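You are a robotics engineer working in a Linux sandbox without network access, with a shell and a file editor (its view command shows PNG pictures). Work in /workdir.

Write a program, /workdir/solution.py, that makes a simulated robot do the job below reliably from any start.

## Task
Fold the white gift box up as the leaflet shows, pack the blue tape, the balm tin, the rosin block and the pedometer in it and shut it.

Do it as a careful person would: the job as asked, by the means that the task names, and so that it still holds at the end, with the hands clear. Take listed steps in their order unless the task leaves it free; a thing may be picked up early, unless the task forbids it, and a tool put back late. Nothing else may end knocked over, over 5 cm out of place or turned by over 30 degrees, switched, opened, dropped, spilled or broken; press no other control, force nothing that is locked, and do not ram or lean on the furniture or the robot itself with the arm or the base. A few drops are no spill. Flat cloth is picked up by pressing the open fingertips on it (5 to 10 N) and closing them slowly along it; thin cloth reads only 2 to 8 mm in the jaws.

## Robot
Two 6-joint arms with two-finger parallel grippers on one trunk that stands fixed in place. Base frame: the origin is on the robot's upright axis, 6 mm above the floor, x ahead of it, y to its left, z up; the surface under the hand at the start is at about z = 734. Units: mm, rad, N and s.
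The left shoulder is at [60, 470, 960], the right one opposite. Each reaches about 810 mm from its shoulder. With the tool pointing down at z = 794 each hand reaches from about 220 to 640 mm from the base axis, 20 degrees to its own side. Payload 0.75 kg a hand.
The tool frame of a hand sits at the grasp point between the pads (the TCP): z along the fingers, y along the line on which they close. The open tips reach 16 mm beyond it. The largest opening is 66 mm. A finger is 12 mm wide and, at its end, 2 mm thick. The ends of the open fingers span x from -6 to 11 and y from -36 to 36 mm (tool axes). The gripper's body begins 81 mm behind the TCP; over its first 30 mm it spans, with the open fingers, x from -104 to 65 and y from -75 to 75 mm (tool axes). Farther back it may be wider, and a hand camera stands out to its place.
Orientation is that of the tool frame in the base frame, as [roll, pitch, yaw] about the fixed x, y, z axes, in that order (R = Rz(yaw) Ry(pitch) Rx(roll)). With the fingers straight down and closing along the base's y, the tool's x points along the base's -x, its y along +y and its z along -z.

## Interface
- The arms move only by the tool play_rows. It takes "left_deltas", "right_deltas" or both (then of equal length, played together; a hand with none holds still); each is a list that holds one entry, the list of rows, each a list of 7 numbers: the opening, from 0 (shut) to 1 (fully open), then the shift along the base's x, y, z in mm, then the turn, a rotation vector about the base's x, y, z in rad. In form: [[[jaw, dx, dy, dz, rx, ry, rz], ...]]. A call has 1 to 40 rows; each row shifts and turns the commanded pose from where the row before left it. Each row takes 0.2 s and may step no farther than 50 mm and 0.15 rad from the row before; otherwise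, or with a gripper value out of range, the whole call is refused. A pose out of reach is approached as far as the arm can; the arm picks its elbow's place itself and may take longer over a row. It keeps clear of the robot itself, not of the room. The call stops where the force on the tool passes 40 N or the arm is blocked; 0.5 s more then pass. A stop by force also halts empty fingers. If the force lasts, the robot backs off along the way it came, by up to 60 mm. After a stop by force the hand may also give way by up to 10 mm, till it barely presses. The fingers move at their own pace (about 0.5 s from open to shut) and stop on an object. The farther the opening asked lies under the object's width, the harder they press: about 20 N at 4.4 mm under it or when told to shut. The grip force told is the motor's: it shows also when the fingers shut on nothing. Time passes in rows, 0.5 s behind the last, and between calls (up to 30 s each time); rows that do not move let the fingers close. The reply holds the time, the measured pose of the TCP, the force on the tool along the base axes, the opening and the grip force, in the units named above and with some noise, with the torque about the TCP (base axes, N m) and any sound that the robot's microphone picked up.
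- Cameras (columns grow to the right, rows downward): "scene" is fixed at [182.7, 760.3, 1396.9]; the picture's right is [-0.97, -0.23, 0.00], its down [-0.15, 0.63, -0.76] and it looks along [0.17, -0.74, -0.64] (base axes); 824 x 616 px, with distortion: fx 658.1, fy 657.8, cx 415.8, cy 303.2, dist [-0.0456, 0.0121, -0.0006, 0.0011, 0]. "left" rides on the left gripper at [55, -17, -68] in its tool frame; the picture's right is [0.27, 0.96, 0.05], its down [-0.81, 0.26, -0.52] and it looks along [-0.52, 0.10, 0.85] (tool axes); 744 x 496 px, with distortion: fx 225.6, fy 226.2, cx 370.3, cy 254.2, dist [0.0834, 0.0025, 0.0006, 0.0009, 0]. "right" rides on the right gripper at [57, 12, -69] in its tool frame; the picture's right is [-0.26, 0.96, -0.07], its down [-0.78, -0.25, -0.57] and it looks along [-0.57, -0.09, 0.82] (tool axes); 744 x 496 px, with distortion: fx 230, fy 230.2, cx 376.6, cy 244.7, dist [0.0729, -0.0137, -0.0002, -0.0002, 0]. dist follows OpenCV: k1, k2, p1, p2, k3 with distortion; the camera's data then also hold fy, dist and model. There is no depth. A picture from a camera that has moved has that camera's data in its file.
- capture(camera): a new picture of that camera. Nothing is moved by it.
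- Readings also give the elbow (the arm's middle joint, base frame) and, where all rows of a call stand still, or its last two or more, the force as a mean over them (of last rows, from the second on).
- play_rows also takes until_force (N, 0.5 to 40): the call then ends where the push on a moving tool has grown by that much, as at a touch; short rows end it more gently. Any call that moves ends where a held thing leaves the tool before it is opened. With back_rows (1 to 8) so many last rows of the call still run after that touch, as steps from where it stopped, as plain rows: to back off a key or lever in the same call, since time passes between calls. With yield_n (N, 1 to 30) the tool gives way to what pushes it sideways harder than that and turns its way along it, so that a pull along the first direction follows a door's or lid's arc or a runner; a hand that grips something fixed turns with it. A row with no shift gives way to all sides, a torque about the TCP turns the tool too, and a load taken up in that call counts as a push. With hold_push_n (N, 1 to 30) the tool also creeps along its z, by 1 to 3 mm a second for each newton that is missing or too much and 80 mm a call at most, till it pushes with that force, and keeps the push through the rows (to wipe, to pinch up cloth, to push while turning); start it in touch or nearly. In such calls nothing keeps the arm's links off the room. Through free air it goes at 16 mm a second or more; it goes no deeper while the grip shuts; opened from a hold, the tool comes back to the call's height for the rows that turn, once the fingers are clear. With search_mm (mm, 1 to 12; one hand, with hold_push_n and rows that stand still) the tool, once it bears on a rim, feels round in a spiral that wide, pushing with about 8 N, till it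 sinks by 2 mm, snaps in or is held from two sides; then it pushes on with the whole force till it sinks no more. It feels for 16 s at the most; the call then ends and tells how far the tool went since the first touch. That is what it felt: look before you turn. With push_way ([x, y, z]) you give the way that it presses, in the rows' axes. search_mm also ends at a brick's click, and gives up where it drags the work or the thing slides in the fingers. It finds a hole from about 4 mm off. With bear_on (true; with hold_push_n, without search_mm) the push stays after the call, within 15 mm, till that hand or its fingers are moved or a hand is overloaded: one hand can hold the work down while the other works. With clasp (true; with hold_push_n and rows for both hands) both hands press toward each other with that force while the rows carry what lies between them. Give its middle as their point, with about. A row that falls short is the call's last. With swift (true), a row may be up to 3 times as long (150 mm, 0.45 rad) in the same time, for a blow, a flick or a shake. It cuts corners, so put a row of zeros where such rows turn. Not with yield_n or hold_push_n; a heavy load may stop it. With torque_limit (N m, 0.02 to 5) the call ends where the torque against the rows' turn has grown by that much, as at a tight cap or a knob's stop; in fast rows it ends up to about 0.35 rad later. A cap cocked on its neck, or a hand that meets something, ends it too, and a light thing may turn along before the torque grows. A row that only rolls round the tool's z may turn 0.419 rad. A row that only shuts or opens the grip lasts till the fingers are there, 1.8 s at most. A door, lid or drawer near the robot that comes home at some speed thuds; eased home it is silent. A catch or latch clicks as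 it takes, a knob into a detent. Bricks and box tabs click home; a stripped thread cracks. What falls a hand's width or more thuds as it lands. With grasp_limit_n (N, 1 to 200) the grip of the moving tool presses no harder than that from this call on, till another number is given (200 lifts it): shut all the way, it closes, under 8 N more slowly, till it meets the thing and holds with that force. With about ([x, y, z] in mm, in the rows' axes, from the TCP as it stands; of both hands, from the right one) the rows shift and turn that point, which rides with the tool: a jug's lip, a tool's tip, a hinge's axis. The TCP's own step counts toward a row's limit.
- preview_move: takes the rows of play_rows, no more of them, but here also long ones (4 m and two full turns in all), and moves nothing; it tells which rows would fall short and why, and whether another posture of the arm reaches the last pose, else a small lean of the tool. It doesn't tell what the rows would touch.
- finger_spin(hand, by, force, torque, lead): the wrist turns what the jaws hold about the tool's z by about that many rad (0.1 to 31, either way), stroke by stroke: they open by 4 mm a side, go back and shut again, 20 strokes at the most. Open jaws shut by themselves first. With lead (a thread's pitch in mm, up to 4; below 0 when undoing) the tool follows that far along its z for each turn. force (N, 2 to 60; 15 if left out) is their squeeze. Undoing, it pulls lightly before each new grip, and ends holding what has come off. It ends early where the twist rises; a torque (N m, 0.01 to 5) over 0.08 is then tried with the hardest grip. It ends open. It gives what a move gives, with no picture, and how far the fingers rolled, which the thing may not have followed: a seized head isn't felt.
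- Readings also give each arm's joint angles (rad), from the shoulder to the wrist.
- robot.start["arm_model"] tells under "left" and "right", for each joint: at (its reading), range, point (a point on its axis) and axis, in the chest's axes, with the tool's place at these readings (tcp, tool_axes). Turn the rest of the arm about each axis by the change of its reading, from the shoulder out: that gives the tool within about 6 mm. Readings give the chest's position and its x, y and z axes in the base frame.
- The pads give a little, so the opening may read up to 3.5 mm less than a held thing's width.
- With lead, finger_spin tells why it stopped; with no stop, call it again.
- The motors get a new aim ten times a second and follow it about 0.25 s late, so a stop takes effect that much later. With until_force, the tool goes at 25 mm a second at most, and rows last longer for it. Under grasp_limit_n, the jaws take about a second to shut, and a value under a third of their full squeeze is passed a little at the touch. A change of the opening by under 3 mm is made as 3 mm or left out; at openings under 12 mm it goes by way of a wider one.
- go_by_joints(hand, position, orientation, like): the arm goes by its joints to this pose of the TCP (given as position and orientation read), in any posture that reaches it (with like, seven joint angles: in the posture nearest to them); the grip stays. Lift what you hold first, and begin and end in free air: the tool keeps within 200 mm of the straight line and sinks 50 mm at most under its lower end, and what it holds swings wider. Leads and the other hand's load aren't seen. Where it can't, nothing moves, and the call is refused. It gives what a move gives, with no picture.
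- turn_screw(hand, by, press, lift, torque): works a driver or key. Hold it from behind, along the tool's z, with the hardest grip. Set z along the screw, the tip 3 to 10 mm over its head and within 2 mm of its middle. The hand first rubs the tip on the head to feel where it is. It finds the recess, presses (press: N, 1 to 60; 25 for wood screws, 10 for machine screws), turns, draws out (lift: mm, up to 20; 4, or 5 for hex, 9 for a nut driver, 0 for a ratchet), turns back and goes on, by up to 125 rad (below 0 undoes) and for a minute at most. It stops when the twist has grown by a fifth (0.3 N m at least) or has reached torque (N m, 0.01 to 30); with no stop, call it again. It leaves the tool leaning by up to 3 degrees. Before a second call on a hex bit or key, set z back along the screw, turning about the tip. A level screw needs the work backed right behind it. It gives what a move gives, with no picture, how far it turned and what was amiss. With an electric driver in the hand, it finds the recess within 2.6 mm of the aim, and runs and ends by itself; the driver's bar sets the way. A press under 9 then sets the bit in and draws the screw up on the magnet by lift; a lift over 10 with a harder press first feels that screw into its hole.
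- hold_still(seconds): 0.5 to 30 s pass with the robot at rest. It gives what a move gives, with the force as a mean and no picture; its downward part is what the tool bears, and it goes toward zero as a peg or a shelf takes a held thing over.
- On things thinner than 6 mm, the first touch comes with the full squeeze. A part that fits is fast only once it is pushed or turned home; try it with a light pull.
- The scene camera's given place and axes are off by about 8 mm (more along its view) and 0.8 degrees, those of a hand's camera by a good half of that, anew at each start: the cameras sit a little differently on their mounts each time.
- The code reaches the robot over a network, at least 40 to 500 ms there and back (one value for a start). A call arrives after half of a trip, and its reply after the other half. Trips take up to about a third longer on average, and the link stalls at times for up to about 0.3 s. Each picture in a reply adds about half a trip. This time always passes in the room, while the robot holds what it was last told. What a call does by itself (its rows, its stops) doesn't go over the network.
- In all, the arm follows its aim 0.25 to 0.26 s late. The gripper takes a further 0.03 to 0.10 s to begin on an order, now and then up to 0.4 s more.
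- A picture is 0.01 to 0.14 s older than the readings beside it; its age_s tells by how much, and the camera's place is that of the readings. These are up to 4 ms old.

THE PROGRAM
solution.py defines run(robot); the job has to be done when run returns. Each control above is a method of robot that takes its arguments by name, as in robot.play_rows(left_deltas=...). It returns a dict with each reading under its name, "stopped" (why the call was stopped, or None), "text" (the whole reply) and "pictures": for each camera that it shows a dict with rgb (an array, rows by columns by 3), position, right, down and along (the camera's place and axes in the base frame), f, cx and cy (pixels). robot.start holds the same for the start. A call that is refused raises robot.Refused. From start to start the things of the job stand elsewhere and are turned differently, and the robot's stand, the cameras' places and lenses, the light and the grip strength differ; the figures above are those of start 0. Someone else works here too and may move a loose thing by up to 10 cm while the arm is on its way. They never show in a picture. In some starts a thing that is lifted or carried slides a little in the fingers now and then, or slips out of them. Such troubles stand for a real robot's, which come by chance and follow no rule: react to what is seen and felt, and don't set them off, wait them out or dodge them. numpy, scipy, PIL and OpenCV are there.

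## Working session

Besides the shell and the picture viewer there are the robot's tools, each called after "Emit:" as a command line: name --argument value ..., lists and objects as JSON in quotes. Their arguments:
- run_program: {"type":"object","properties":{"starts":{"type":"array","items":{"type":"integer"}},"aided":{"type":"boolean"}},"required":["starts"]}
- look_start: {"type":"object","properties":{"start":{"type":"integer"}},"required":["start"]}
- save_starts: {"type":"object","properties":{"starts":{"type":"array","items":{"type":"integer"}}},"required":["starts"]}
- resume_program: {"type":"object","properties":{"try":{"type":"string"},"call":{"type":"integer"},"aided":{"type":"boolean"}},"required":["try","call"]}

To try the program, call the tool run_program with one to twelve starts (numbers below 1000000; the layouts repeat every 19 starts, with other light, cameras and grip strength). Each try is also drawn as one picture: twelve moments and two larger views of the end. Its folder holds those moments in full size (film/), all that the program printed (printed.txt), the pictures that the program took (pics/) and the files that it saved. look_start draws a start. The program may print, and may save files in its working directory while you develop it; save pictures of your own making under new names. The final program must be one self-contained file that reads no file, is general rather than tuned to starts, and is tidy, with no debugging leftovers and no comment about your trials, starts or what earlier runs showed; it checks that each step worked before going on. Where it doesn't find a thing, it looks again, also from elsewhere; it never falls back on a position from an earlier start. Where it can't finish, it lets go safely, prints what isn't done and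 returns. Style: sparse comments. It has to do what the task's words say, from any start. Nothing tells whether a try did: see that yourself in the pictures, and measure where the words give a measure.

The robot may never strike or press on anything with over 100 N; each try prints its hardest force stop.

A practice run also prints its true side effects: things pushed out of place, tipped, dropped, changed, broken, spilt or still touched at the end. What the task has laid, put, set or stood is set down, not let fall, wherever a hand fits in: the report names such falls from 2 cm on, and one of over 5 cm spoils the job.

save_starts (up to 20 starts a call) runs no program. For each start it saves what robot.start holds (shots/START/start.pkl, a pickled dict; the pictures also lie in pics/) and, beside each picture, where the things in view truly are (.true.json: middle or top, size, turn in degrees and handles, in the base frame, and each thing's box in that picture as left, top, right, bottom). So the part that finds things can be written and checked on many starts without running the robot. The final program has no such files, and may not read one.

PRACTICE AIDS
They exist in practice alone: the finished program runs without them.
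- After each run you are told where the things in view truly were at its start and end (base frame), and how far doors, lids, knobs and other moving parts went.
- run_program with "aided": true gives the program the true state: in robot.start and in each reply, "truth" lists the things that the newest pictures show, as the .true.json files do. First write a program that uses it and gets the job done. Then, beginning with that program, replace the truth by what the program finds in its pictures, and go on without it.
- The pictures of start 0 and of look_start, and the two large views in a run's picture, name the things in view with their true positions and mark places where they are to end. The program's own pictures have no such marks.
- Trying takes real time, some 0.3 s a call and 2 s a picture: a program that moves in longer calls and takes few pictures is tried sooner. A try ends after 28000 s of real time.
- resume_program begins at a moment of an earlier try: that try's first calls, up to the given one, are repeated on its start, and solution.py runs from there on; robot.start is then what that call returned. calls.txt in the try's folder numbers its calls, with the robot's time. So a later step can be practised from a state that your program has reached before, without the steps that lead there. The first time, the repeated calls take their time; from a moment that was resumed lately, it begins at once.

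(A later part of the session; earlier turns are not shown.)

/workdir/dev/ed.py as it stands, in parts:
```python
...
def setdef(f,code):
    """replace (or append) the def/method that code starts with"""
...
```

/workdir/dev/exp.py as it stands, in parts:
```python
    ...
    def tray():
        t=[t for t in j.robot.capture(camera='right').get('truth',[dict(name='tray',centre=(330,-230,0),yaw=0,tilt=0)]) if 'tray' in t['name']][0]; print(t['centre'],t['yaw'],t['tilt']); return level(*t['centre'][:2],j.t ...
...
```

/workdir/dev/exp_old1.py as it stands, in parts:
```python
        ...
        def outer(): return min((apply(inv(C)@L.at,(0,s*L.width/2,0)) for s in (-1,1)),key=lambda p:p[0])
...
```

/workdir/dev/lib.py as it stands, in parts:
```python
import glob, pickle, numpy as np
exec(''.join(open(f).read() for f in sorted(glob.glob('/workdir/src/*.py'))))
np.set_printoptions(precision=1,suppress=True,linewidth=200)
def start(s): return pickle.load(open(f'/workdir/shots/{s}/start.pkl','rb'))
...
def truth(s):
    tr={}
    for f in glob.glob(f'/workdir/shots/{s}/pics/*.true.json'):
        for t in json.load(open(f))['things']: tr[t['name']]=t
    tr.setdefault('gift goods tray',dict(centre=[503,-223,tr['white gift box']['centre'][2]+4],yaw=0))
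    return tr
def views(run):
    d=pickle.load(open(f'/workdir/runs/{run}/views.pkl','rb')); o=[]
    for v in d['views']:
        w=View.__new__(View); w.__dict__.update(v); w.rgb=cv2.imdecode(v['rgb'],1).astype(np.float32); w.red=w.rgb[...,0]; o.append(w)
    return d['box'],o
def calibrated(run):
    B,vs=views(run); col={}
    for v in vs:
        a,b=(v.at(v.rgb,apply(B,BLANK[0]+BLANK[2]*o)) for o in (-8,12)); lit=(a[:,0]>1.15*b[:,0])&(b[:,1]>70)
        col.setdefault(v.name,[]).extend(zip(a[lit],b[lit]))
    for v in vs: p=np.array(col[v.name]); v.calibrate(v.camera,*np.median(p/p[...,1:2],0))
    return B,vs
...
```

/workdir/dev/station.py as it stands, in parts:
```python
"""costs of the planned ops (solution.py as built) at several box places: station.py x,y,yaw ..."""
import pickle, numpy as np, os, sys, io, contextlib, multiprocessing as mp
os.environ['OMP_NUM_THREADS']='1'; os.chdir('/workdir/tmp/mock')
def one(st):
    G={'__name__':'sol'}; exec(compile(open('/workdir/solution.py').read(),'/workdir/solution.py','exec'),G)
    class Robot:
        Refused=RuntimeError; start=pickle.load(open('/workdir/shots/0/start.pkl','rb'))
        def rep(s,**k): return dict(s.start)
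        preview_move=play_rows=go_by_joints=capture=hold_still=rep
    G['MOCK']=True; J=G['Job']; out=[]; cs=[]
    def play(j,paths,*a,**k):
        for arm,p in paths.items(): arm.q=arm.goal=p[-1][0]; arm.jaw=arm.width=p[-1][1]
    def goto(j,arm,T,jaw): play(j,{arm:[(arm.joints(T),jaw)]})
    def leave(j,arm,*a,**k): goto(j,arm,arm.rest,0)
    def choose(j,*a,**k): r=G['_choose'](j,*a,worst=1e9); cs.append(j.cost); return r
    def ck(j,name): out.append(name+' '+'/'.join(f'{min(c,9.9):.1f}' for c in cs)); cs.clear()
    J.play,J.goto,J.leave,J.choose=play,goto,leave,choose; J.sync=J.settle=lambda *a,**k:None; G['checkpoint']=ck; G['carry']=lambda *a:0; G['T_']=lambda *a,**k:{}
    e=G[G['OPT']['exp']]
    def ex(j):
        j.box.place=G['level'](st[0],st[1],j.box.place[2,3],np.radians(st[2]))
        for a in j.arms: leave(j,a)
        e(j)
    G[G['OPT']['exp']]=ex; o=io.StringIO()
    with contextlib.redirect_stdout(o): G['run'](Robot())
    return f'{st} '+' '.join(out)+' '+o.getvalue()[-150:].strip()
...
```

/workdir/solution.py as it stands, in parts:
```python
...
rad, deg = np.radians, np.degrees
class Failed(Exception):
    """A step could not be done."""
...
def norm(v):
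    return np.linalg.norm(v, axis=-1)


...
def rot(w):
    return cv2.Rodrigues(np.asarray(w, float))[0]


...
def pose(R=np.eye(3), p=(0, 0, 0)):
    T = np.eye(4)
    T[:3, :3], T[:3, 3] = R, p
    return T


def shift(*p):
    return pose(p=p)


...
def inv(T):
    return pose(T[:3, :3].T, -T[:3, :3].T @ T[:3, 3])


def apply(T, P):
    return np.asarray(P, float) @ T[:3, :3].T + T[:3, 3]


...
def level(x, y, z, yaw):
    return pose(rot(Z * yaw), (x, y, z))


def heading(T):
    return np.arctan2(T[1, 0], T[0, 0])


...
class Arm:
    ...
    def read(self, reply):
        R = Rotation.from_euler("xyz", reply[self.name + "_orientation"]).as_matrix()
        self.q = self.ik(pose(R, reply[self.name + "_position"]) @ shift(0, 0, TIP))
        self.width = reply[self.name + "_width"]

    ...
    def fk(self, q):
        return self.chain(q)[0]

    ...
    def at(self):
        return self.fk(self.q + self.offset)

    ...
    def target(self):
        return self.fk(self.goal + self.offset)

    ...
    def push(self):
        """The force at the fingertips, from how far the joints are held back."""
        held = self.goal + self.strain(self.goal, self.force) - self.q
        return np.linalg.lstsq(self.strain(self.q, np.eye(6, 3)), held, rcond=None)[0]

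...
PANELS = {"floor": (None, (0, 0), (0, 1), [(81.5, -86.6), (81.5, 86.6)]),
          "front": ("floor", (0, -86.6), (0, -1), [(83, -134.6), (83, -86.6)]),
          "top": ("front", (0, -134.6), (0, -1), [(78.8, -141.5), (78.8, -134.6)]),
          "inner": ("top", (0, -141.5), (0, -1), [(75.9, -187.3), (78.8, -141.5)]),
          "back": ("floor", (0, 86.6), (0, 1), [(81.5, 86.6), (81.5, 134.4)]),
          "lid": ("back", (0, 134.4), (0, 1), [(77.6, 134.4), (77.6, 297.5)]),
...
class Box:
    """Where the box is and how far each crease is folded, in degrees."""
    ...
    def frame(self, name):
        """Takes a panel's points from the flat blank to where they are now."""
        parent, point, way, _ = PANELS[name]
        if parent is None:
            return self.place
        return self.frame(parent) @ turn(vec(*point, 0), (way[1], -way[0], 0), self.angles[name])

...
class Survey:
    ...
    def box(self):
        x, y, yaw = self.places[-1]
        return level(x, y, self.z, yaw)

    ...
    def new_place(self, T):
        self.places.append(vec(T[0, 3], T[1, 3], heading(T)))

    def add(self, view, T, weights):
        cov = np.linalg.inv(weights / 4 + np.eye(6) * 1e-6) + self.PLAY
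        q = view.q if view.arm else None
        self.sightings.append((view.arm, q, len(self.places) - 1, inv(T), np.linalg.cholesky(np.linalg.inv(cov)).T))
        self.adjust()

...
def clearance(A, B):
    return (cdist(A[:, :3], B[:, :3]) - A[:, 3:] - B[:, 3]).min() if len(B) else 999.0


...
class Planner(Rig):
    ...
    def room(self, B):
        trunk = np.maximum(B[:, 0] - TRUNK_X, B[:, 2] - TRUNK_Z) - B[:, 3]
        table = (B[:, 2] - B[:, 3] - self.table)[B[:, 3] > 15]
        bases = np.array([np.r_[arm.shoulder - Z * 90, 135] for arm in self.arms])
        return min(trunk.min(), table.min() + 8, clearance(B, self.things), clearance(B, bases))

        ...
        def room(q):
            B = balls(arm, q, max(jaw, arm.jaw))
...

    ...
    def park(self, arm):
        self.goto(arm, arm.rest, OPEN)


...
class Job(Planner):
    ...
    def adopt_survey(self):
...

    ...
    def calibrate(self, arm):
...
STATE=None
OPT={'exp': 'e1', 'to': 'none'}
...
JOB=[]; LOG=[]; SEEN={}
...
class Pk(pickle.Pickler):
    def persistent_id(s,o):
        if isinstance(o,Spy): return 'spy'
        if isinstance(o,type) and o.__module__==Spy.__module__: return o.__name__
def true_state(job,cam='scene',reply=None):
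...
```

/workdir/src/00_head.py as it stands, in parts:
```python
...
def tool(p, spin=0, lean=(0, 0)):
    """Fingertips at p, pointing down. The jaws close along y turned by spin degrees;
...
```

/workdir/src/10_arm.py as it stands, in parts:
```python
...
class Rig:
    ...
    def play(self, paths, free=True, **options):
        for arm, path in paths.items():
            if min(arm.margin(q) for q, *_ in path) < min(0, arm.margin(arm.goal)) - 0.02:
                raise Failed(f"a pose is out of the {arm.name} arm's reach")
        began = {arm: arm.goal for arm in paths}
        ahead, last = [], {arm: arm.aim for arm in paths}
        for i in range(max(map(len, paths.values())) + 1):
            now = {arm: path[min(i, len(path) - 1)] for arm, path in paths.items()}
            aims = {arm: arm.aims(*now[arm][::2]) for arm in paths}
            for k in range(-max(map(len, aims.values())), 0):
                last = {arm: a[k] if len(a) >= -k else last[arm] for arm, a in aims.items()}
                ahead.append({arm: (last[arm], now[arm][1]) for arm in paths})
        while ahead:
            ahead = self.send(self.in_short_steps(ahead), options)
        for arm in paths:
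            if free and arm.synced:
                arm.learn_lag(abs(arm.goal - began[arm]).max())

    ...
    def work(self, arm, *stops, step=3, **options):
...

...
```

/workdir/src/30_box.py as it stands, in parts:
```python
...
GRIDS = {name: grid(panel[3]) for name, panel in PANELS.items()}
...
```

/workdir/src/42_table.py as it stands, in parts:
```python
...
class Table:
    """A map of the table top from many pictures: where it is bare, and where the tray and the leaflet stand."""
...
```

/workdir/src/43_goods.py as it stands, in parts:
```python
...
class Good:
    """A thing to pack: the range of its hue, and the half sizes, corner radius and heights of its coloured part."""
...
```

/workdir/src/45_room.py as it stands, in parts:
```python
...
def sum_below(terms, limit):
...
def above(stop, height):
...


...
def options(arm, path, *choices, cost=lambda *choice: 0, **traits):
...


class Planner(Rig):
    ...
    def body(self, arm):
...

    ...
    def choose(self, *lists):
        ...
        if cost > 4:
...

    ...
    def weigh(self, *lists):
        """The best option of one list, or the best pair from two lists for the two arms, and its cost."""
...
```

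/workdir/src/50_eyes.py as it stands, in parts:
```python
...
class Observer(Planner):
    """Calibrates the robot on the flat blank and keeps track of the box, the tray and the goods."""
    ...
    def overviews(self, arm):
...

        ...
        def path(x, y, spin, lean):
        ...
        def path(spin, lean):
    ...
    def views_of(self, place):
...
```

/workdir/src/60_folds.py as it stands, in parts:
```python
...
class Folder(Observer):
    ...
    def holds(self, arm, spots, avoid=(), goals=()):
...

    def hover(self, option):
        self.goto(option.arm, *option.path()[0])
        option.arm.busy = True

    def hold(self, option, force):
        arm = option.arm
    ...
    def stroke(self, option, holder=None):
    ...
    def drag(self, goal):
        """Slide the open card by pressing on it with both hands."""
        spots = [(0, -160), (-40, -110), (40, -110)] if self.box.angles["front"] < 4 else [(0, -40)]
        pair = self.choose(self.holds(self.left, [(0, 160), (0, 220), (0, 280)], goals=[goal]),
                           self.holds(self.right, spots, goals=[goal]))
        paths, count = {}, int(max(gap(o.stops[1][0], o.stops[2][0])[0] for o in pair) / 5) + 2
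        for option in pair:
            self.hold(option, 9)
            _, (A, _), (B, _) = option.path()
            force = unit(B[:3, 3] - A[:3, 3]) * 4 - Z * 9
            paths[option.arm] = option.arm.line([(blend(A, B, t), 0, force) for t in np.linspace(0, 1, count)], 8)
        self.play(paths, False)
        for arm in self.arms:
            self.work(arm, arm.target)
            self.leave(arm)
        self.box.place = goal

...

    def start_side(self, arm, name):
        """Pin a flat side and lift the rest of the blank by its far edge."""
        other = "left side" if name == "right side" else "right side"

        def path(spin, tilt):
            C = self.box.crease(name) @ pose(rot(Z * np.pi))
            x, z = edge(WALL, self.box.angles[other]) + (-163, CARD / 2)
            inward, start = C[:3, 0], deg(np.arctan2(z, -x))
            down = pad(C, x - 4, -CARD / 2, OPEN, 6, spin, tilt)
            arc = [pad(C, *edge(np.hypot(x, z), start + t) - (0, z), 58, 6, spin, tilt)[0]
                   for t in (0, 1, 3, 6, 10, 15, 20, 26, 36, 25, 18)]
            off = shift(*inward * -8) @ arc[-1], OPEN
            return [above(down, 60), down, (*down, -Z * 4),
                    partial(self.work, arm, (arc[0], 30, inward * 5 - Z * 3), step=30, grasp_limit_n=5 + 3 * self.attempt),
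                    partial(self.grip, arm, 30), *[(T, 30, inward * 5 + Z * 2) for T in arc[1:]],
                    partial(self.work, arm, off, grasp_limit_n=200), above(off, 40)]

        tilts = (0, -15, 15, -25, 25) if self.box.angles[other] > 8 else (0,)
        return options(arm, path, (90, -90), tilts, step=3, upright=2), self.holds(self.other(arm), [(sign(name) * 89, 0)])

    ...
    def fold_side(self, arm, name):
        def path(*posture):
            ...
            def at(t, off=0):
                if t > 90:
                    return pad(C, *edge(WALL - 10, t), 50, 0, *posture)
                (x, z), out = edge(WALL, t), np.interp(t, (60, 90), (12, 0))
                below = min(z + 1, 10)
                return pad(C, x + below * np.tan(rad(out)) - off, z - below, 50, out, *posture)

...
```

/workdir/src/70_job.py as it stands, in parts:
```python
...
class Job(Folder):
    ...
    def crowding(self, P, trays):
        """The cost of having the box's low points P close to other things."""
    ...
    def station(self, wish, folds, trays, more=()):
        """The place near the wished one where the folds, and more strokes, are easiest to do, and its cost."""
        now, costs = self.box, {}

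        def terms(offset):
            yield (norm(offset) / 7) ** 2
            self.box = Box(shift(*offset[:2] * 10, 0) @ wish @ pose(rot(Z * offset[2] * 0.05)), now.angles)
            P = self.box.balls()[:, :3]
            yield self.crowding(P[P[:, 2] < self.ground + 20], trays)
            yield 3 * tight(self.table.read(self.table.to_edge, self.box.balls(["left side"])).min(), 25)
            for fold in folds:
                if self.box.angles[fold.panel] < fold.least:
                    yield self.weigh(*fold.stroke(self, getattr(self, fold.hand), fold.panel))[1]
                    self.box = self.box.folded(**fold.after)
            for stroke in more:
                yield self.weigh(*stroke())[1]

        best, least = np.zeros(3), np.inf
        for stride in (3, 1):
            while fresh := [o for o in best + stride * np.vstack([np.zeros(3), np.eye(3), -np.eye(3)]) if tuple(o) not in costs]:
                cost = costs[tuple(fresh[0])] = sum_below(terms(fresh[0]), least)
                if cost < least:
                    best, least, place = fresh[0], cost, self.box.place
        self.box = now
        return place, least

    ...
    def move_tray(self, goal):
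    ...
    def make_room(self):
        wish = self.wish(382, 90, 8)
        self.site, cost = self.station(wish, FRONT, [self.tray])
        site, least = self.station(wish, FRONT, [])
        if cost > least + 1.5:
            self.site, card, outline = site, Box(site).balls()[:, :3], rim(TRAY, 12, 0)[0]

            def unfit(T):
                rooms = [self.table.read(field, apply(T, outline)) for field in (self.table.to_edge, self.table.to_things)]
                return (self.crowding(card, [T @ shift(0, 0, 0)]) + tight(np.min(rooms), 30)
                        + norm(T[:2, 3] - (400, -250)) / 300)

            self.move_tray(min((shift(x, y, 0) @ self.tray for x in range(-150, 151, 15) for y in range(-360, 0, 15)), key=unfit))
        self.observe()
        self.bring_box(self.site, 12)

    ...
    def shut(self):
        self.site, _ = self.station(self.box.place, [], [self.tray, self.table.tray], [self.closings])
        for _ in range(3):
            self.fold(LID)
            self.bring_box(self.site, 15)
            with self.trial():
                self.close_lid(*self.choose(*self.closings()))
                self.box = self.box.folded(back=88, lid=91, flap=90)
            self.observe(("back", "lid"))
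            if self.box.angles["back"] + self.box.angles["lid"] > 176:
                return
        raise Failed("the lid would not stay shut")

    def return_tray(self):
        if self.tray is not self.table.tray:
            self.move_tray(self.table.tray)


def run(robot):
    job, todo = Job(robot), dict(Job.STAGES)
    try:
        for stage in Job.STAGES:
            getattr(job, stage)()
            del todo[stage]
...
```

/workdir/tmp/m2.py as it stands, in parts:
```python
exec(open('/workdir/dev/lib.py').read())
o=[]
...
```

```bash
cd /workdir && cat > dev/harness.py <<'E'

import pickle, base64, zlib, io, traceback, time, sys
np.set_printoptions(precision=1,suppress=True,linewidth=200)
SHORT={'left side':'Ls','right side':'Rs','left front ear':'Lf','right front ear':'Rf','left back ear':'Lb','right back ear':'Rb','front':'F','top':'T','inner':'I','back':'B','lid':'lid','left wing':'Lw','right wing':'Rw','flap':'flap'}
LONG={'front wall':'front','wall top':'top','inner wall':'inner','back wall':'back','left lid wing':'left wing','right lid wing':'right wing','lid flap':'flap','':'floor'}
MOCK='MOCK' in globals(); JOB=[]; DATA=[]; BRIEF=[]; LOGF=open('log.txt','w')
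f0=lambda v:','.join(f'{x:.0f}' for x in v)
def log(*a): print(f'#{JOB[0].robot.n}' if JOB else '',*a,file=LOGF,flush=True)
def brief(s): BRIEF.append(s); log('>>',s)
def xyyaw(T): return f0([*T[:2,3],deg(heading(T))])
def show(b): return f'({xyyaw(b.place)}) '+' '.join(f'{s}={b.angles[n]:.0f}' for n,s in SHORT.items() if abs(b.angles[n])>1.5)
class Spy:
    def __init__(s,robot): s.r=robot; s.start=robot.start; s.Refused=robot.Refused; s.n=0; s.keys=set(robot.start)|{'taken'}; s.truth={}; s.raw=None
    def __getattr__(s,k):
        f=getattr(s.r,k)
        def g(**kw):
            s.n+=1
            try: r=f(**kw)
            except s.Refused as e: s.n-=1; log('   ',k,'refused',str(e)[:100]); raise
            if k=='capture': s.truth.update({t['name']:t for t in r.get('truth',[])}); s.raw=r['pictures'][kw['camera']]
            else: s.truth={}
            if k=='play_rows':
                j=JOB[0]; o=''
                for a in j.arms:
                    a.read(r)
                    if a.busy and j.box:
                        R=j.box.place; p=apply(inv(R),a.at[:3,3])
                        o+=f" {a.name[0]}({f0(p[:2])},{p[2]:.1f})e({f0(p-apply(inv(R),a.target[:3,3]))})w{a.width:.0f}F({f0(a.push@R[:3,:3])}){norm(r[a.name+'_wrist_force']):.0f}"
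                if o: log('      ',o)
            for l in r['text'].splitlines():
                if k!='capture' and l.split(':')[0] not in s.keys and 'allow a turn' not in l and 'stops so far' not in l and '_mean ' not in l: log('   [',l[:150],']')
            return r
        return g
class Pk(pickle.Pickler):
    def persistent_id(s,o):
        if isinstance(o,Spy): return 'spy'
        if isinstance(o,type) and o.__module__==Spy.__module__: return o.__name__
def true_box(job,names=()):
    """true box in the true frame"""
    spy=job.robot
    for more in (0,1):
        b=Box(np.eye(4),getattr(job,'tb',job.box).angles); got=[]; seen=set()
        for t in spy.truth.values():
            n=LONG.get(t['name'][15:],t['name'][15:])
            if t['name'].startswith('white gift box') and n in PANELS: b.angles[n]=t.get('now',0); seen.add(n); got+=[(n,t['centre'])]*(n not in ('lid','flap','left wing','right wing'))
        if more or (len(got)>3 and set(names)<=seen): break
        spy.capture(camera='scene')
    if len(got)<3: return None
    def mid(n):
        o=np.array(PANELS[n][3]); return np.r_[(o.min(0)+o.max(0))/2,0]-Y*1.5*(n=='inner')
    P=np.array([apply(b.frame(n),mid(n)) for n,_ in got]); Q=np.array([c for _,c in got]); p,q=P-P.mean(0),Q-Q.mean(0)
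    R=rot(Z*np.arctan2(np.cross(p,q)[:,2].sum(),(p*q)[:,:2].sum())); b.place=pose(R,Q.mean(0)-R@P.mean(0)); b.place[2,3]=job.box.place[2,3]
    b.seen=seen; job.tb=b; return b
def wrap(cls,name):
    def deco(f):
        old=getattr(cls,name); setattr(cls,name,lambda *a,**k:f(old,*a,**k))
    return deco
AIDED=lambda j:'truth' in j.robot.start or bool(j.robot.truth)
@wrap(Observer,'picture')
def _(old,j,arm=None):
    v=old(j,arm); v.raw={**j.robot.raw,'rgb':int(np.asarray(j.robot.raw['rgb']).sum())}; return v
@wrap(View,'calibrate')
def _(old,v,*a): v.cal=a; old(v,*a)
def tracked(old,j,views,names,kind):
    if MOCK: return j.box
    t0=time.process_time(); est=None if OPT.get('truth')=='only' else old(); t0=time.process_time()-t0
    tb=true_box(j,names) if AIDED(j) else None
    if tb:
        if getattr(j,'regauge',True): j.gauge=j.box.place@inv(tb.place); j.regauge=False; log('gauge',j.box.place[:2,3]-tb.place[:2,3],deg(heading(j.gauge)).round(1))
        tb=Box(j.gauge@tb.place,{n:tb.angles[n] if n in tb.seen else j.box.angles[n] for n in PANELS})
    DATA.append(dict(n=j.robot.n,kind=kind,prior=Box(j.box.place,j.box.angles).__dict__,names=list(names),true=tb and tb.__dict__.copy(),est=est and est.__dict__.copy(),views=[(v.raw,v.cal) for v in views]))
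    o=f'{kind} '+(show(tb or est) if tb or est else 'LOST')
    if tb and 'only'!=OPT.get('truth'):
        o+=' | LOST' if not est else f' | err {est.place[:2,3]-tb.place[:2,3]} {deg(heading(est.place)-heading(tb.place)):.1f} '+' '.join(f'{s}{est.angles[n]-tb.angles[n]:+.0f}' for n,s in SHORT.items() if abs(est.angles[n]-tb.angles[n])>2.5)
    log(o,f'{t0:.1f}s')
    return (tb or j.box) if OPT.get('truth') else est
@wrap(Observer,'track')
def _(old,j,views,names): return tracked(lambda:old(j,views,names),j,views,names,'see')
@wrap(Observer,'follow')
def _(old,j,view): return tracked(lambda:old(j,view),j,[view],(),'  glance')
@wrap(Observer,'calibrate')
def _(old,j,arm):
    v=old(j,arm); j.regauge=True; log('calibrated',arm.name,len(v),len(j.survey.sightings),arm.offset*1000,arm.mount[3:],f'z {j.survey.z:.1f} rms {np.sqrt(np.mean(j.survey.misses**2)):.2f}',np.array(j.survey.places)); return v
def why(j,os,cost):
    s=f'cost {cost:.2f}'
    for o in os:
        m=np.minimum(o.q-o.arm.limits[:,0],o.arm.limits[:,1]-o.q).min(0)
        s+=f' | {o.arm.name[0]} j{m.argmin()} {m.min():.2f} room {j.room(o.balls):.0f} '+str([a for a in o.path.args if not isinstance(a,np.ndarray)]).replace(' ','')
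    return s+(f' | apart {clearance(os[0].balls,os[1].balls):.0f}' if len(os)>1 else '')
@wrap(Planner,'choose')
def _(old,j,*lists):
    os,cost=j.weigh(*lists); name=os[0].path.func.__qualname__.split('.')[1]
    if name!='watch' or cost>1.5: log('=====',name,why(j,os,cost))
    if name not in ('watch','touch'): BRIEF.append(name.split('_')[0][:5]+(f'({cost:.1f})' if cost>1.5 else ''))
    if cost>4: raise Failed('no room')
    return os
@wrap(Job,'station')
def _(old,j,*a):
    t0=time.process_time(); r=old(j,*a); brief(f'[{xyyaw(r[0])} c{r[1]:.1f}]'); log(f'{time.process_time()-t0:.0f}s'); return r
@wrap(Job,'let_go')
def _(old,j):
    e=sys.exc_info()[1]; brief(f'!#{j.robot.n} {str(e)[:75]}!'); log(' > '.join(f'{t.name}' for t in traceback.extract_tb(e.__traceback__))); old(j)
@wrap(Job,'observe')
def _(old,j,*a):
    if sys._getframe(2).f_code.co_name in ('fold','pack','shut'): checkpoint(j)
    old(j,*a)
@wrap(Good,'find')
def _(old,g,view,z):
    T=old(g,view,z); t=JOB[0].robot.truth.get(g.name); log('   ',g.name,T is not None and xyyaw(T),t and f0([*t['centre'],t['yaw'],t['tilt']])); return T
@wrap(Observer,'find_tray')
def _(old,j):
    old(j); t=j.robot.truth.get('gift goods tray'); log('tray',xyyaw(j.tray),t and f0([*t['centre'],t['yaw']]))
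def checkpoint(job):
    if MOCK: return
    with open(f'ck_{job.robot.n}.pkl','wb') as f:
        b=io.BytesIO(); Pk(b).dump((job,job.robot.n)); f.write(zlib.compress(b.getvalue()))
Table.__getstate__=lambda t:{**t.__dict__,'to_edge':t.to_edge.round().astype('f4'),'to_things':np.minimum(t.to_things,80).round().astype('f4')}
def run(robot):
    spy=Spy(robot)
    if STATE:
        class Up(pickle.Unpickler):
            def persistent_load(s,k): return spy if k=='spy' else globals()[k]
        job,spy.n=Up(io.BytesIO(zlib.decompress(base64.b64decode(STATE)))).load()
    else: job=Job(spy); job.stage='find_blank'
    JOB.append(job); stages=list(Job.STAGES)
    try:
        if 'exp' in OPT: globals()[OPT['exp']](job)
        for job.stage in stages[stages.index(job.stage):stages.index(OPT.get('to',stages[-1]))+1]:
            log('########',job.stage); getattr(job,job.stage)()
        for a in job.arms: job.park(a)
        brief('DONE')
    except Exception as e:
        brief(f'FAIL #{spy.n} '+'>'.join(f'{t.name}:{t.lineno}' for t in traceback.extract_tb(e.__traceback__)[1:] if t.name not in ('_','<lambda>'))+' '+repr(e)[:100])
    print(' '.join(BRIEF)[-900:]); pickle.dump(DATA,open('data.pkl','wb'))
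E
cat > dev/build.py <<'E'
import sys, glob, base64, zlib, os
a=sys.argv[1:]
src=''.join(open(f).read() for f in sorted(glob.glob('/workdir/src/*.py')))
if a[:1]!=['final']:
    o=dict(x.split('=') for x in a); st='None'
    if 'from' in o:
        run,n=o['from'].split(':'); st=repr(base64.b64encode(open(f'/workdir/runs/{run}/ck_{n}.pkl','rb').read())); print('resume',f'runs/{run}','call',n)
    src+=f'\nSTATE={st}\nOPT={o!r}\n'+open('/workdir/dev/harness.py').read()
    if 'exp' in o: src+=open('/workdir/dev/exp.py').read()
compile(src,'solution.py','exec')
open('/workdir/solution.py','w').write(src)
E
cat > dev/mock.py <<'E'
"""dry run of the planning on a kinematic robot: mock.py START... (layouts from truth; table maps from tmp/tables/S.pkl if there)"""
import os; os.environ['OMP_NUM_THREADS']=os.environ['OPENBLAS_NUM_THREADS']='1'
import pickle, numpy as np, sys, io, contextlib, glob, multiprocessing as mp, zlib
def one(s):
    os.makedirs(f'/workdir/tmp/mock/{s}',exist_ok=True); os.chdir(f'/workdir/tmp/mock/{s}')
    G={'__name__':'sol','MOCK':1,'STATE':None,'OPT':{},'S':s}
    exec(open('/workdir/dev/lib.py').read(),G); exec(open('/workdir/dev/harness.py').read(),G)
    o=io.StringIO()
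    with contextlib.redirect_stdout(o): exec('''
tr=truth(S%19); at=lambda n,z:level(*tr[n]['centre'][:2],z,rad(tr[n]['yaw'])); z=tr['white gift box']['centre'][2]
class Robot:
    Refused=RuntimeError; start=start(S%19)
    def rep(s,**k):
        r=dict(s.start)
        for a in JOB[0].arms:
            T=a.fk(a.goal)@shift(0,0,-16); r[a.name+'_position']=T[:3,3].tolist(); r[a.name+'_orientation']=Rotation.from_matrix(T[:3,:3]).as_euler('xyz').tolist(); r[a.name+'_width']=max(a.jaw,2,HELD[0]*(a.name=='right'))
        return r
    play_rows=go_by_joints=capture=hold_still=rep
HELD=[0]
def find_blank(j): j.survey.new_place(at('white gift box',z)); j.survey.z=z; j.adopt_survey()
def map_table(j):
    for a in j.arms: j.calibrate(a); list(j.overviews(a))
    j.table=table_of(S); j.things,j.tray=j.table.leaflet,j.table.tray
    for g in j.goods: g.on=inv(j.tray)@at(g.name,z+2.5)
def find_goods(j,goods,*places):
    next(j.views_of(places[0]))
    for g in goods:
        if g.on is not None: g.place=j.tray@g.on
@wrap(Job,'transfer')
def _(old,j,g,o):
    HELD[0]=g.width; old(j,g,o); HELD[0]=0; g.on=None; g.place=shift(*o.stops[2][0][:2,3],z)
Observer.find_blank,Observer.map_table,Observer.find_goods=find_blank,map_table,find_goods
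Observer.look=Observer.picture=Observer.touch=lambda *a:1; Observer.sight_blank=lambda *a:1; Observer.find_tray=lambda j:next(j.views_of(j.tray)); Good.find=lambda g,*a:g.place
run(Robot())''',G)
    return f'{s}: {o.getvalue().strip()} calls {G["JOB"][0].robot.n}'
with mp.Pool(2,maxtasksperchild=1) as p:
    for r in p.imap(one,map(int,sys.argv[1:])): print(r,flush=True)
E
cat >> dev/lib.py <<'E'
import io, zlib, os
def load_ck(f):
    class Up(pickle.Unpickler):
        def persistent_load(s,k): return None if k=='spy' else globals()[k]
    return Up(io.BytesIO(zlib.decompress(open(f,'rb').read()))).load()[0]
def table_of(s):
    fs=[f for f in glob.glob('/workdir/runs/*/ck_[0-9]*.pkl') if int(f.split('start')[1].split('/')[0])%19==s%19]
    if fs: return load_ck(max(fs)).table
    B,vs=calibrated(f'060_start{s}'); return Table(vs,B)
E
time python3 dev/mock.py 5 6 8 15
```

```text
5: FAIL #11 map_table:14 AttributeError("'Survey' object has no attribute 'misses'") calls 11
6: FAIL #9 map_table:14 AttributeError("'Survey' object has no attribute 'misses'") calls 9
8: FAIL #9 map_table:14 AttributeError("'Survey' object has no attribute 'misses'") calls 9
15: FAIL #10 map_table:14 AttributeError("'Survey' object has no attribute 'misses'") calls 10
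real	0m1.757s
user	0m3.104s
sys	0m0.149s
```

```bash
cd /workdir && sed -i 's/j.survey.z=z; j.adopt/j.survey.z=z; j.survey.misses=np.zeros(1); j.adopt/' dev/mock.py && time python3 dev/mock.py 5 6 8 15
```

```text
5: [382,80,14 c57.3] [382,80,11 c1.9] pinch holds(10.1) !#36 no room! holds(10.1) !#38 no room! holds(10.1) !#40 no room! holds(10.1) !#42 no room! holds(10.1) !#63 no room! holds(10.1) !#65 no room! holds(10.1) !#67 no room! holds(10.1) !#69 no room! start(21.7) !#71 no room! holds(10.1) !#73 no room! holds(10.1) !#75 no room! holds(10.1) !#77 no room! holds(10.1) !#79 no room! start(21.7) !#81 no room! holds(10.1) !#83 no room! holds(10.1) !#85 no room! holds(10.1) !#87 no room! holds(10.1) !#89 no room! start(21.7) !#91 no room! holds(10.1) !#93 no room! holds(10.1) !#95 no room! holds(10.1) !#97 no room! holds(10.1) !#99 no room! start(21.7) !#101 no room! FAIL #103 fold_front:1605>fold:1597 Failed('the left side would not fold') calls 103
6: [362,80,17 c4.4] [362,80,17 c4.4] holds start start fold fold fold fold tip roll [410,45,12 c1.5] pinch fold fold tip raise [360,55,29 c0.8] pinch bend bend bend [360,35,31 c0.6] trans trans trans trans [360,65,11 c0.8] pinch closi DONE calls 420
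8: [382,90,8 c3.6] [382,90,8 c3.6] holds start start fold fold fold fold tip roll [410,45,12 c1.5] pinch fold fold tip raise [400,25,23 c0.4] pinch bend bend bend [400,25,26 c0.2] trans trans trans trans [400,35,17 c0.4] pinch closi DONE calls 418
15: [372,150,8 c40.5] [402,90,8 c4.8] pinch holds(7.4) !#33 no room! holds(7.4) !#35 no room! holds(7.4) !#37 no room! holds(7.4) !#39 no room! holds(7.4) !#58 no room! holds(7.4) !#60 no room! holds(7.4) !#62 no room! holds(7.4) !#64 no room! start(18.9) !#66 no room! holds(7.4) !#68 no room! holds(7.4) !#70 no room! holds(7.4) !#72 no room! holds(7.4) !#74 no room! start(18.9) !#76 no room! holds(7.4) !#78 no room! holds(7.4) !#80 no room! holds(7.4) !#82 no room! holds(7.4) !#84 no room! start(18.9) !#86 no room! holds(7.4) !#88 no room! holds(7.4) !#90 no room! holds(7.4) !#92 no room! holds(7.4) !#94 no room! start(18.9) !#96 no room! FAIL #98 fold_front:1605>fold:1597 Failed('the left side would not fold') calls 98
real	1m17.195s
user	2m21.318s
sys	0m0.766s
```

```bash
cd /workdir && grep -h "=====" tmp/mock/5/log.txt | head -2 | cut -c1-200; grep -h "=====" tmp/mock/15/log.txt | head -2| cut -c1-200;  grep -h "=====\|^#[0-9]* [0-9]*s" tmp/mock/8/log.txt | cut -c1-170; grep -h "=====" tmp/mock/6/log.txt | head -9 | cut -c1-170
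```

```text
#24 ===== pinches cost 0.00 | r j1 0.18 room 76 [180,0]
#36 ===== holds cost 10.11 | l j2 0.36 room 89 [(0,220),0,(0,0)] | r j4 -0.11 room 43 [(0,-160),0,(35,0)] | apart 38
#22 ===== pinches cost 0.00 | r j1 0.39 room 90 [0,0]
#33 ===== holds cost 7.43 | l j1 0.50 room 89 [(0,160),0,(0,0)] | r j4 -0.08 room 43 [(0,-160),0,(35,0)] | apart 29
#20 6s
#20 6s
#22 ===== holds cost 0.00 | l j4 0.43 room 89 [(0,160),0,(0,0)] | r j1 0.27 room 37 [(0,-160),0,(0,0)] | apart 128
#54 ===== start_side cost 0.24 | l j1 0.09 room 21 [90,0] | r j1 0.25 room 23 [(-89,0),0,(20,0)] | apart 37
#71 ===== start_side cost 0.08 | r j1 0.25 room 16 [90,-15] | l j1 0.19 room 51 [(89,0),0,(0,0)] | apart 27
#88 ===== fold_side cost 0.78 | r j4 0.10 room 8 [-90,-30,-25] | l j4 0.44 room 73 [(0,40),0,(20,-50)] | apart 15
#103 ===== fold_side cost 1.21 | l j1 0.21 room 5 [-90,-15,-25] | r j1 0.23 room 71 [(-20,-40),-45,(20,0)] | apart 9
#118 ===== fold_ear cost 0.10 | r j1 0.12 room 52 [-90,25,0] | l j4 0.44 room 73 [(0,40),0,(20,-50)] | apart 29
#132 ===== fold_ear cost 0.23 | r j1 0.11 room 42 [90,35,1] | l j4 0.44 room 73 [(0,40),0,(20,-50)] | apart 34
#147 ===== tip_up cost 0.18 | l j1 0.34 room 56 [(82.5,50,25),90,(20,0)] | r j1 0.33 room 71 [(0,-103),-45,(20,0)] | apart 27
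#165 ===== roll_front cost 0.83 | r j1 0.09 room 38 [-90,12] | l j4 0.41 room 73 [(0,60),0,(20,-50)] | apart 20
#186 4s
#186 ===== pinches cost 0.06 | r j1 0.27 room 90 [0,-20]
#198 ===== fold_ear cost 0.11 | l j5 0.18 room 37 [90,17,0] | r j1 0.25 room 66 [(0,-40),0,(20,0)] | apart 15
#212 ===== fold_ear cost 0.11 | l j4 0.23 room 37 [90,17,0] | r j1 0.14 room 73 [(0,-40),0,(20,50)] | apart 17
#226 ===== tip_up cost 0.03 | r j1 0.19 room 54 [(-81.5,-20,14),-90,(-35,0)] | l j4 0.44 room 73 [(0,103),0,(20,-50)] | apart 18
#244 ===== raise_lid cost 1.26 | l j2 0.15 room 61 [35,90,0] | r j1 0.14 room 76 [(0,-30),-90,(20,50)] | apart 29
#259 8s
#259 ===== pinches cost 0.00 | r j1 0.16 room 98 [0,0]
#271 ===== bend cost 0.04 | l j4 0.28 room 47 [180,28] | r j1 0.20 room 76 [(0,-30),90,(20,-50)] | apart 82
#289 ===== bend cost 0.05 | l j2 0.16 room 30 [0,147] | r j1 0.20 room 76 [(0,-30),90,(20,-50)] | apart 41
#307 ===== bend cost 0.20 | l j2 0.10 room 24 [0,75] | r j1 0.13 room 80 [(0,0),-135,(20,50)] | apart 20
#326 1s
#329 ===== transfers cost 0.22 | r j1 0.13 room 49 [270,35,180]
#344 ===== transfers cost 0.03 | r j1 0.20 room 78 [0,-15,0]
#358 ===== transfers cost 0.08 | r j1 0.13 room 78 [0,-15,0]
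#372 ===== transfers cost 0.00 | r j1 0.19 room 96 [90,0,0]
#383 1s
#385 ===== pinches cost 0.00 | r j1 0.20 room 98 [0,0]
#395 ===== closings cost 0.32 | l j2 0.15 room 26 [0,15] | r j1 0.36 room 96 [0,0,28] | apart 71
#23 ===== holds cost 0.03 | l j4 0.42 room 57 [(0,160),0,(0,0)] | r j1 0.17 room 32 [(40,-110),0,(20,50)] | apart 99
#56 ===== start_side cost 0.32 | l j1 0.19 room 10 [90,0] | r j1 0.25 room 32 [(-89,0),45,(20,50)] | apart 30
#73 ===== start_side cost 0.57 | r j4 0.34 room 9 [-90,-25] | l j1 0.26 room 37 [(89,0),0,(0,0)] | apart 29
#90 ===== fold_side cost 0.84 | r j4 0.22 room 10 [-90,-40,-25] | l j4 0.46 room 73 [(0,20),0,(20,-50)] | apart 22
#105 ===== fold_side cost 1.00 | l j4 0.22 room 11 [-90,-40,-25] | r j1 0.19 room 73 [(-20,-40),0,(20,50)] | apart 21
#120 ===== fold_ear cost 0.07 | r j1 0.13 room 53 [-90,25,0] | l j4 0.43 room 73 [(0,40),0,(20,-50)] | apart 32
#134 ===== fold_ear cost 0.78 | r j1 0.03 room 31 [-90,35,1] | l j1 0.47 room 89 [(0,40),135,(0,0)] | apart 15
#148 ===== tip_up cost 0.06 | l j1 0.15 room 54 [(82.5,50,25),-90,(20,-15)] | r j1 0.36 room 75 [(0,-103),-135,(20,0)] | apart 18
#166 ===== roll_front cost 0.41 | r j1 0.17 room 38 [-90,12] | l j4 0.39 room 73 [(0,60),0,(20,-50)] | apart 25
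```

```bash
cd /workdir && dev/p <<'E'
sub('src/60_folds.py','''        """Slide the open card by pressing on it with both hands."""''','''        """Slide the open card by pressing on it with both hands, or with one where the other does not reach."""''',
'''        pair = self.choose(self.holds(self.left, [(0, 160), (0, 220), (0, 280)], goals=[goal]),
                           self.holds(self.right, spots, goals=[goal]))
''','''        try:
            pair = self.choose(self.holds(self.left, [(0, 160), (0, 220), (0, 280)], goals=[goal]),
                               self.holds(self.right, spots, goals=[goal]))
        except Failed:
            pair = self.choose([o for arm in self.arms for o in self.holds(arm, [(0, -50)], goals=[goal])])
''','''        for arm in self.arms:
            self.work(arm, arm.target)''','''        for arm in paths:
            self.work(arm, arm.target)''',
'below = min(z + 1, 10)','below = min(z + 1 + 6 * np.sin(rad(posture[1])), 10)')
sub('src/70_job.py','''        for stride in (3, 1):
            while fresh := [o for o in best + stride * np.vstack([np.zeros(3), np.eye(3), -np.eye(3)]) if tuple(o) not in costs]:
                cost = costs[tuple(fresh[0])] = sum_below(terms(fresh[0]), least)
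                if cost < least:
''','''        for steps in np.multiply.outer((3, 1), [0 * X, X, Y, Z, -X, -Y, -Z]):
            while least > 0.9 and (fresh := [offset for offset in best + steps if tuple(offset) not in tried]):
                tried.add(tuple(fresh[0]))
                if (cost := sum_below(terms(fresh[0]), least)) < least:
''','now, costs = self.box, {}','now, tried = self.box, set()','[T @ shift(0, 0, 0)]','[T]')
E
time python3 dev/mock.py 5 15; python3 dev/build.py truth=only
```

```text
5: [382,80,14 c57.3] [382,80,11 c1.9] pinch holds(10.1) holds start start fold fold fold fold tip roll [410,45,12 c1.5] pinch fold fold tip raise [390,45,20 c0.8] pinch bend bend bend [390,45,20 c0.4] trans trans trans trans [480,165,23 c9.3] pinch(18.9) !#395 no room! pinch(18.9) !#397 no room! pinch(18.9) !#399 no room! pinch(18.9) !#401 no room! closi pinch DONE calls 437
15: [372,150,8 c40.5] [402,90,8 c4.8] pinch holds(7.4) holds FAIL #42 make_room:1582>bring_box:1544>observe:1095>watch_box:1088>watch:1085>goto:918 Failed('the right hand has no free way') calls 42
real	0m40.557s
user	0m59.634s
sys	0m0.566s
```

```bash
cd /workdir && dev/p <<'E'
setdef('src/70_job.py','''
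    def return_tray(self):
        home = self.table.tray
        if self.tray is home:
            return
        way = next(mm for mm in range(0, 500, 5) if not self.crowding(apply(self.box.place @ shift(0, mm, 0), GRIDS["floor"]), [home]))
        if way > 15:
            self.push_box(way)
        self.move_tray(home)
''')
sub('src/70_job.py','[self.tray, self.table.tray]','[self.tray]')
sub('src/60_folds.py','''    def start_side(''','''    def push_box(self, way):
        def path(spin, *lean):
            start, end, off = ((self.box.place @ tool((0, y, 22), spin, lean), 60) for y in (-110, way - 95, way - 110))
            return [above(start, 60), start, end, off, above(off, 60)]

        self.stroke(*self.choose(options(self.right, path, (90, -90), (0, -15), (-15, -25, -35, -45), step=6)))
        self.box.place = self.box.place @ shift(0, way, 0)

    def start_side(''')
E
tail -5 tmp/mock/15/log.txt | cut -c1-200; sed -n '/def route/,/def near/p' src/45_room.py | head -5
```

```text
#37         l(82,-228,1.5)e(0,0,0)w2F(2,-4,-9)1
#38         l(82,-228,1.5)e(0,0,0)w2F(2,-4,-9)1
#39         l(82,-228,1.5)e(0,0,0)w2F(-0,-0,0)1
#40         l(82,-228,61.5)e(0,0,0)w2F(-0,-0,0)1
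#42 >> FAIL #42 make_room:1582>bring_box:1544>observe:1095>watch_box:1088>watch:1085>goto:918 Failed('the right hand has no free way')
    def route(self, arm, T, jaw):
        """Joint waypoints to T through free air, or None."""
        q, other = arm.joints(T), self.body(self.other(arm))
        card = self.box.balls() if self.box else np.zeros((0, 4))
```

```bash
cd /workdir && dev/p <<'E'
sub('src/60_folds.py','''    def hover(self, option):
''','''    def hover(self, option):
        other = self.other(option.arm)
        if not other.busy and clearance(option.balls, self.body(other)) < 35:
            self.park(other)
''','''goals=[goal])])
''','''goals=[goal])])
            self.park(self.other(pair[0].arm))
''')
E
time python3 dev/mock.py 5 15; python3 dev/build.py truth=only
```

```text
5: [382,80,14 c57.3] [382,80,11 c1.9] pinch holds(10.1) holds start start fold fold fold fold tip roll [410,45,12 c1.5] pinch fold fold tip raise [390,45,20 c0.8] pinch bend bend bend [390,45,20 c0.4] trans trans trans trans [420,45,20 c0.5] pinch closi push pinch DONE calls 444
15: [372,150,8 c40.5] [402,90,8 c4.8] pinch holds(7.4) holds start start fold fold fold fold tip roll [410,45,12 c1.5] pinch fold fold tip raise [390,15,20 c0.7] pinch bend bend bend [390,15,20 c0.4] trans trans trans trans [420,15,20 c0.7] pinch closi push pinch DONE calls 441
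real	0m38.514s
user	1m9.515s
sys	0m0.482s
```

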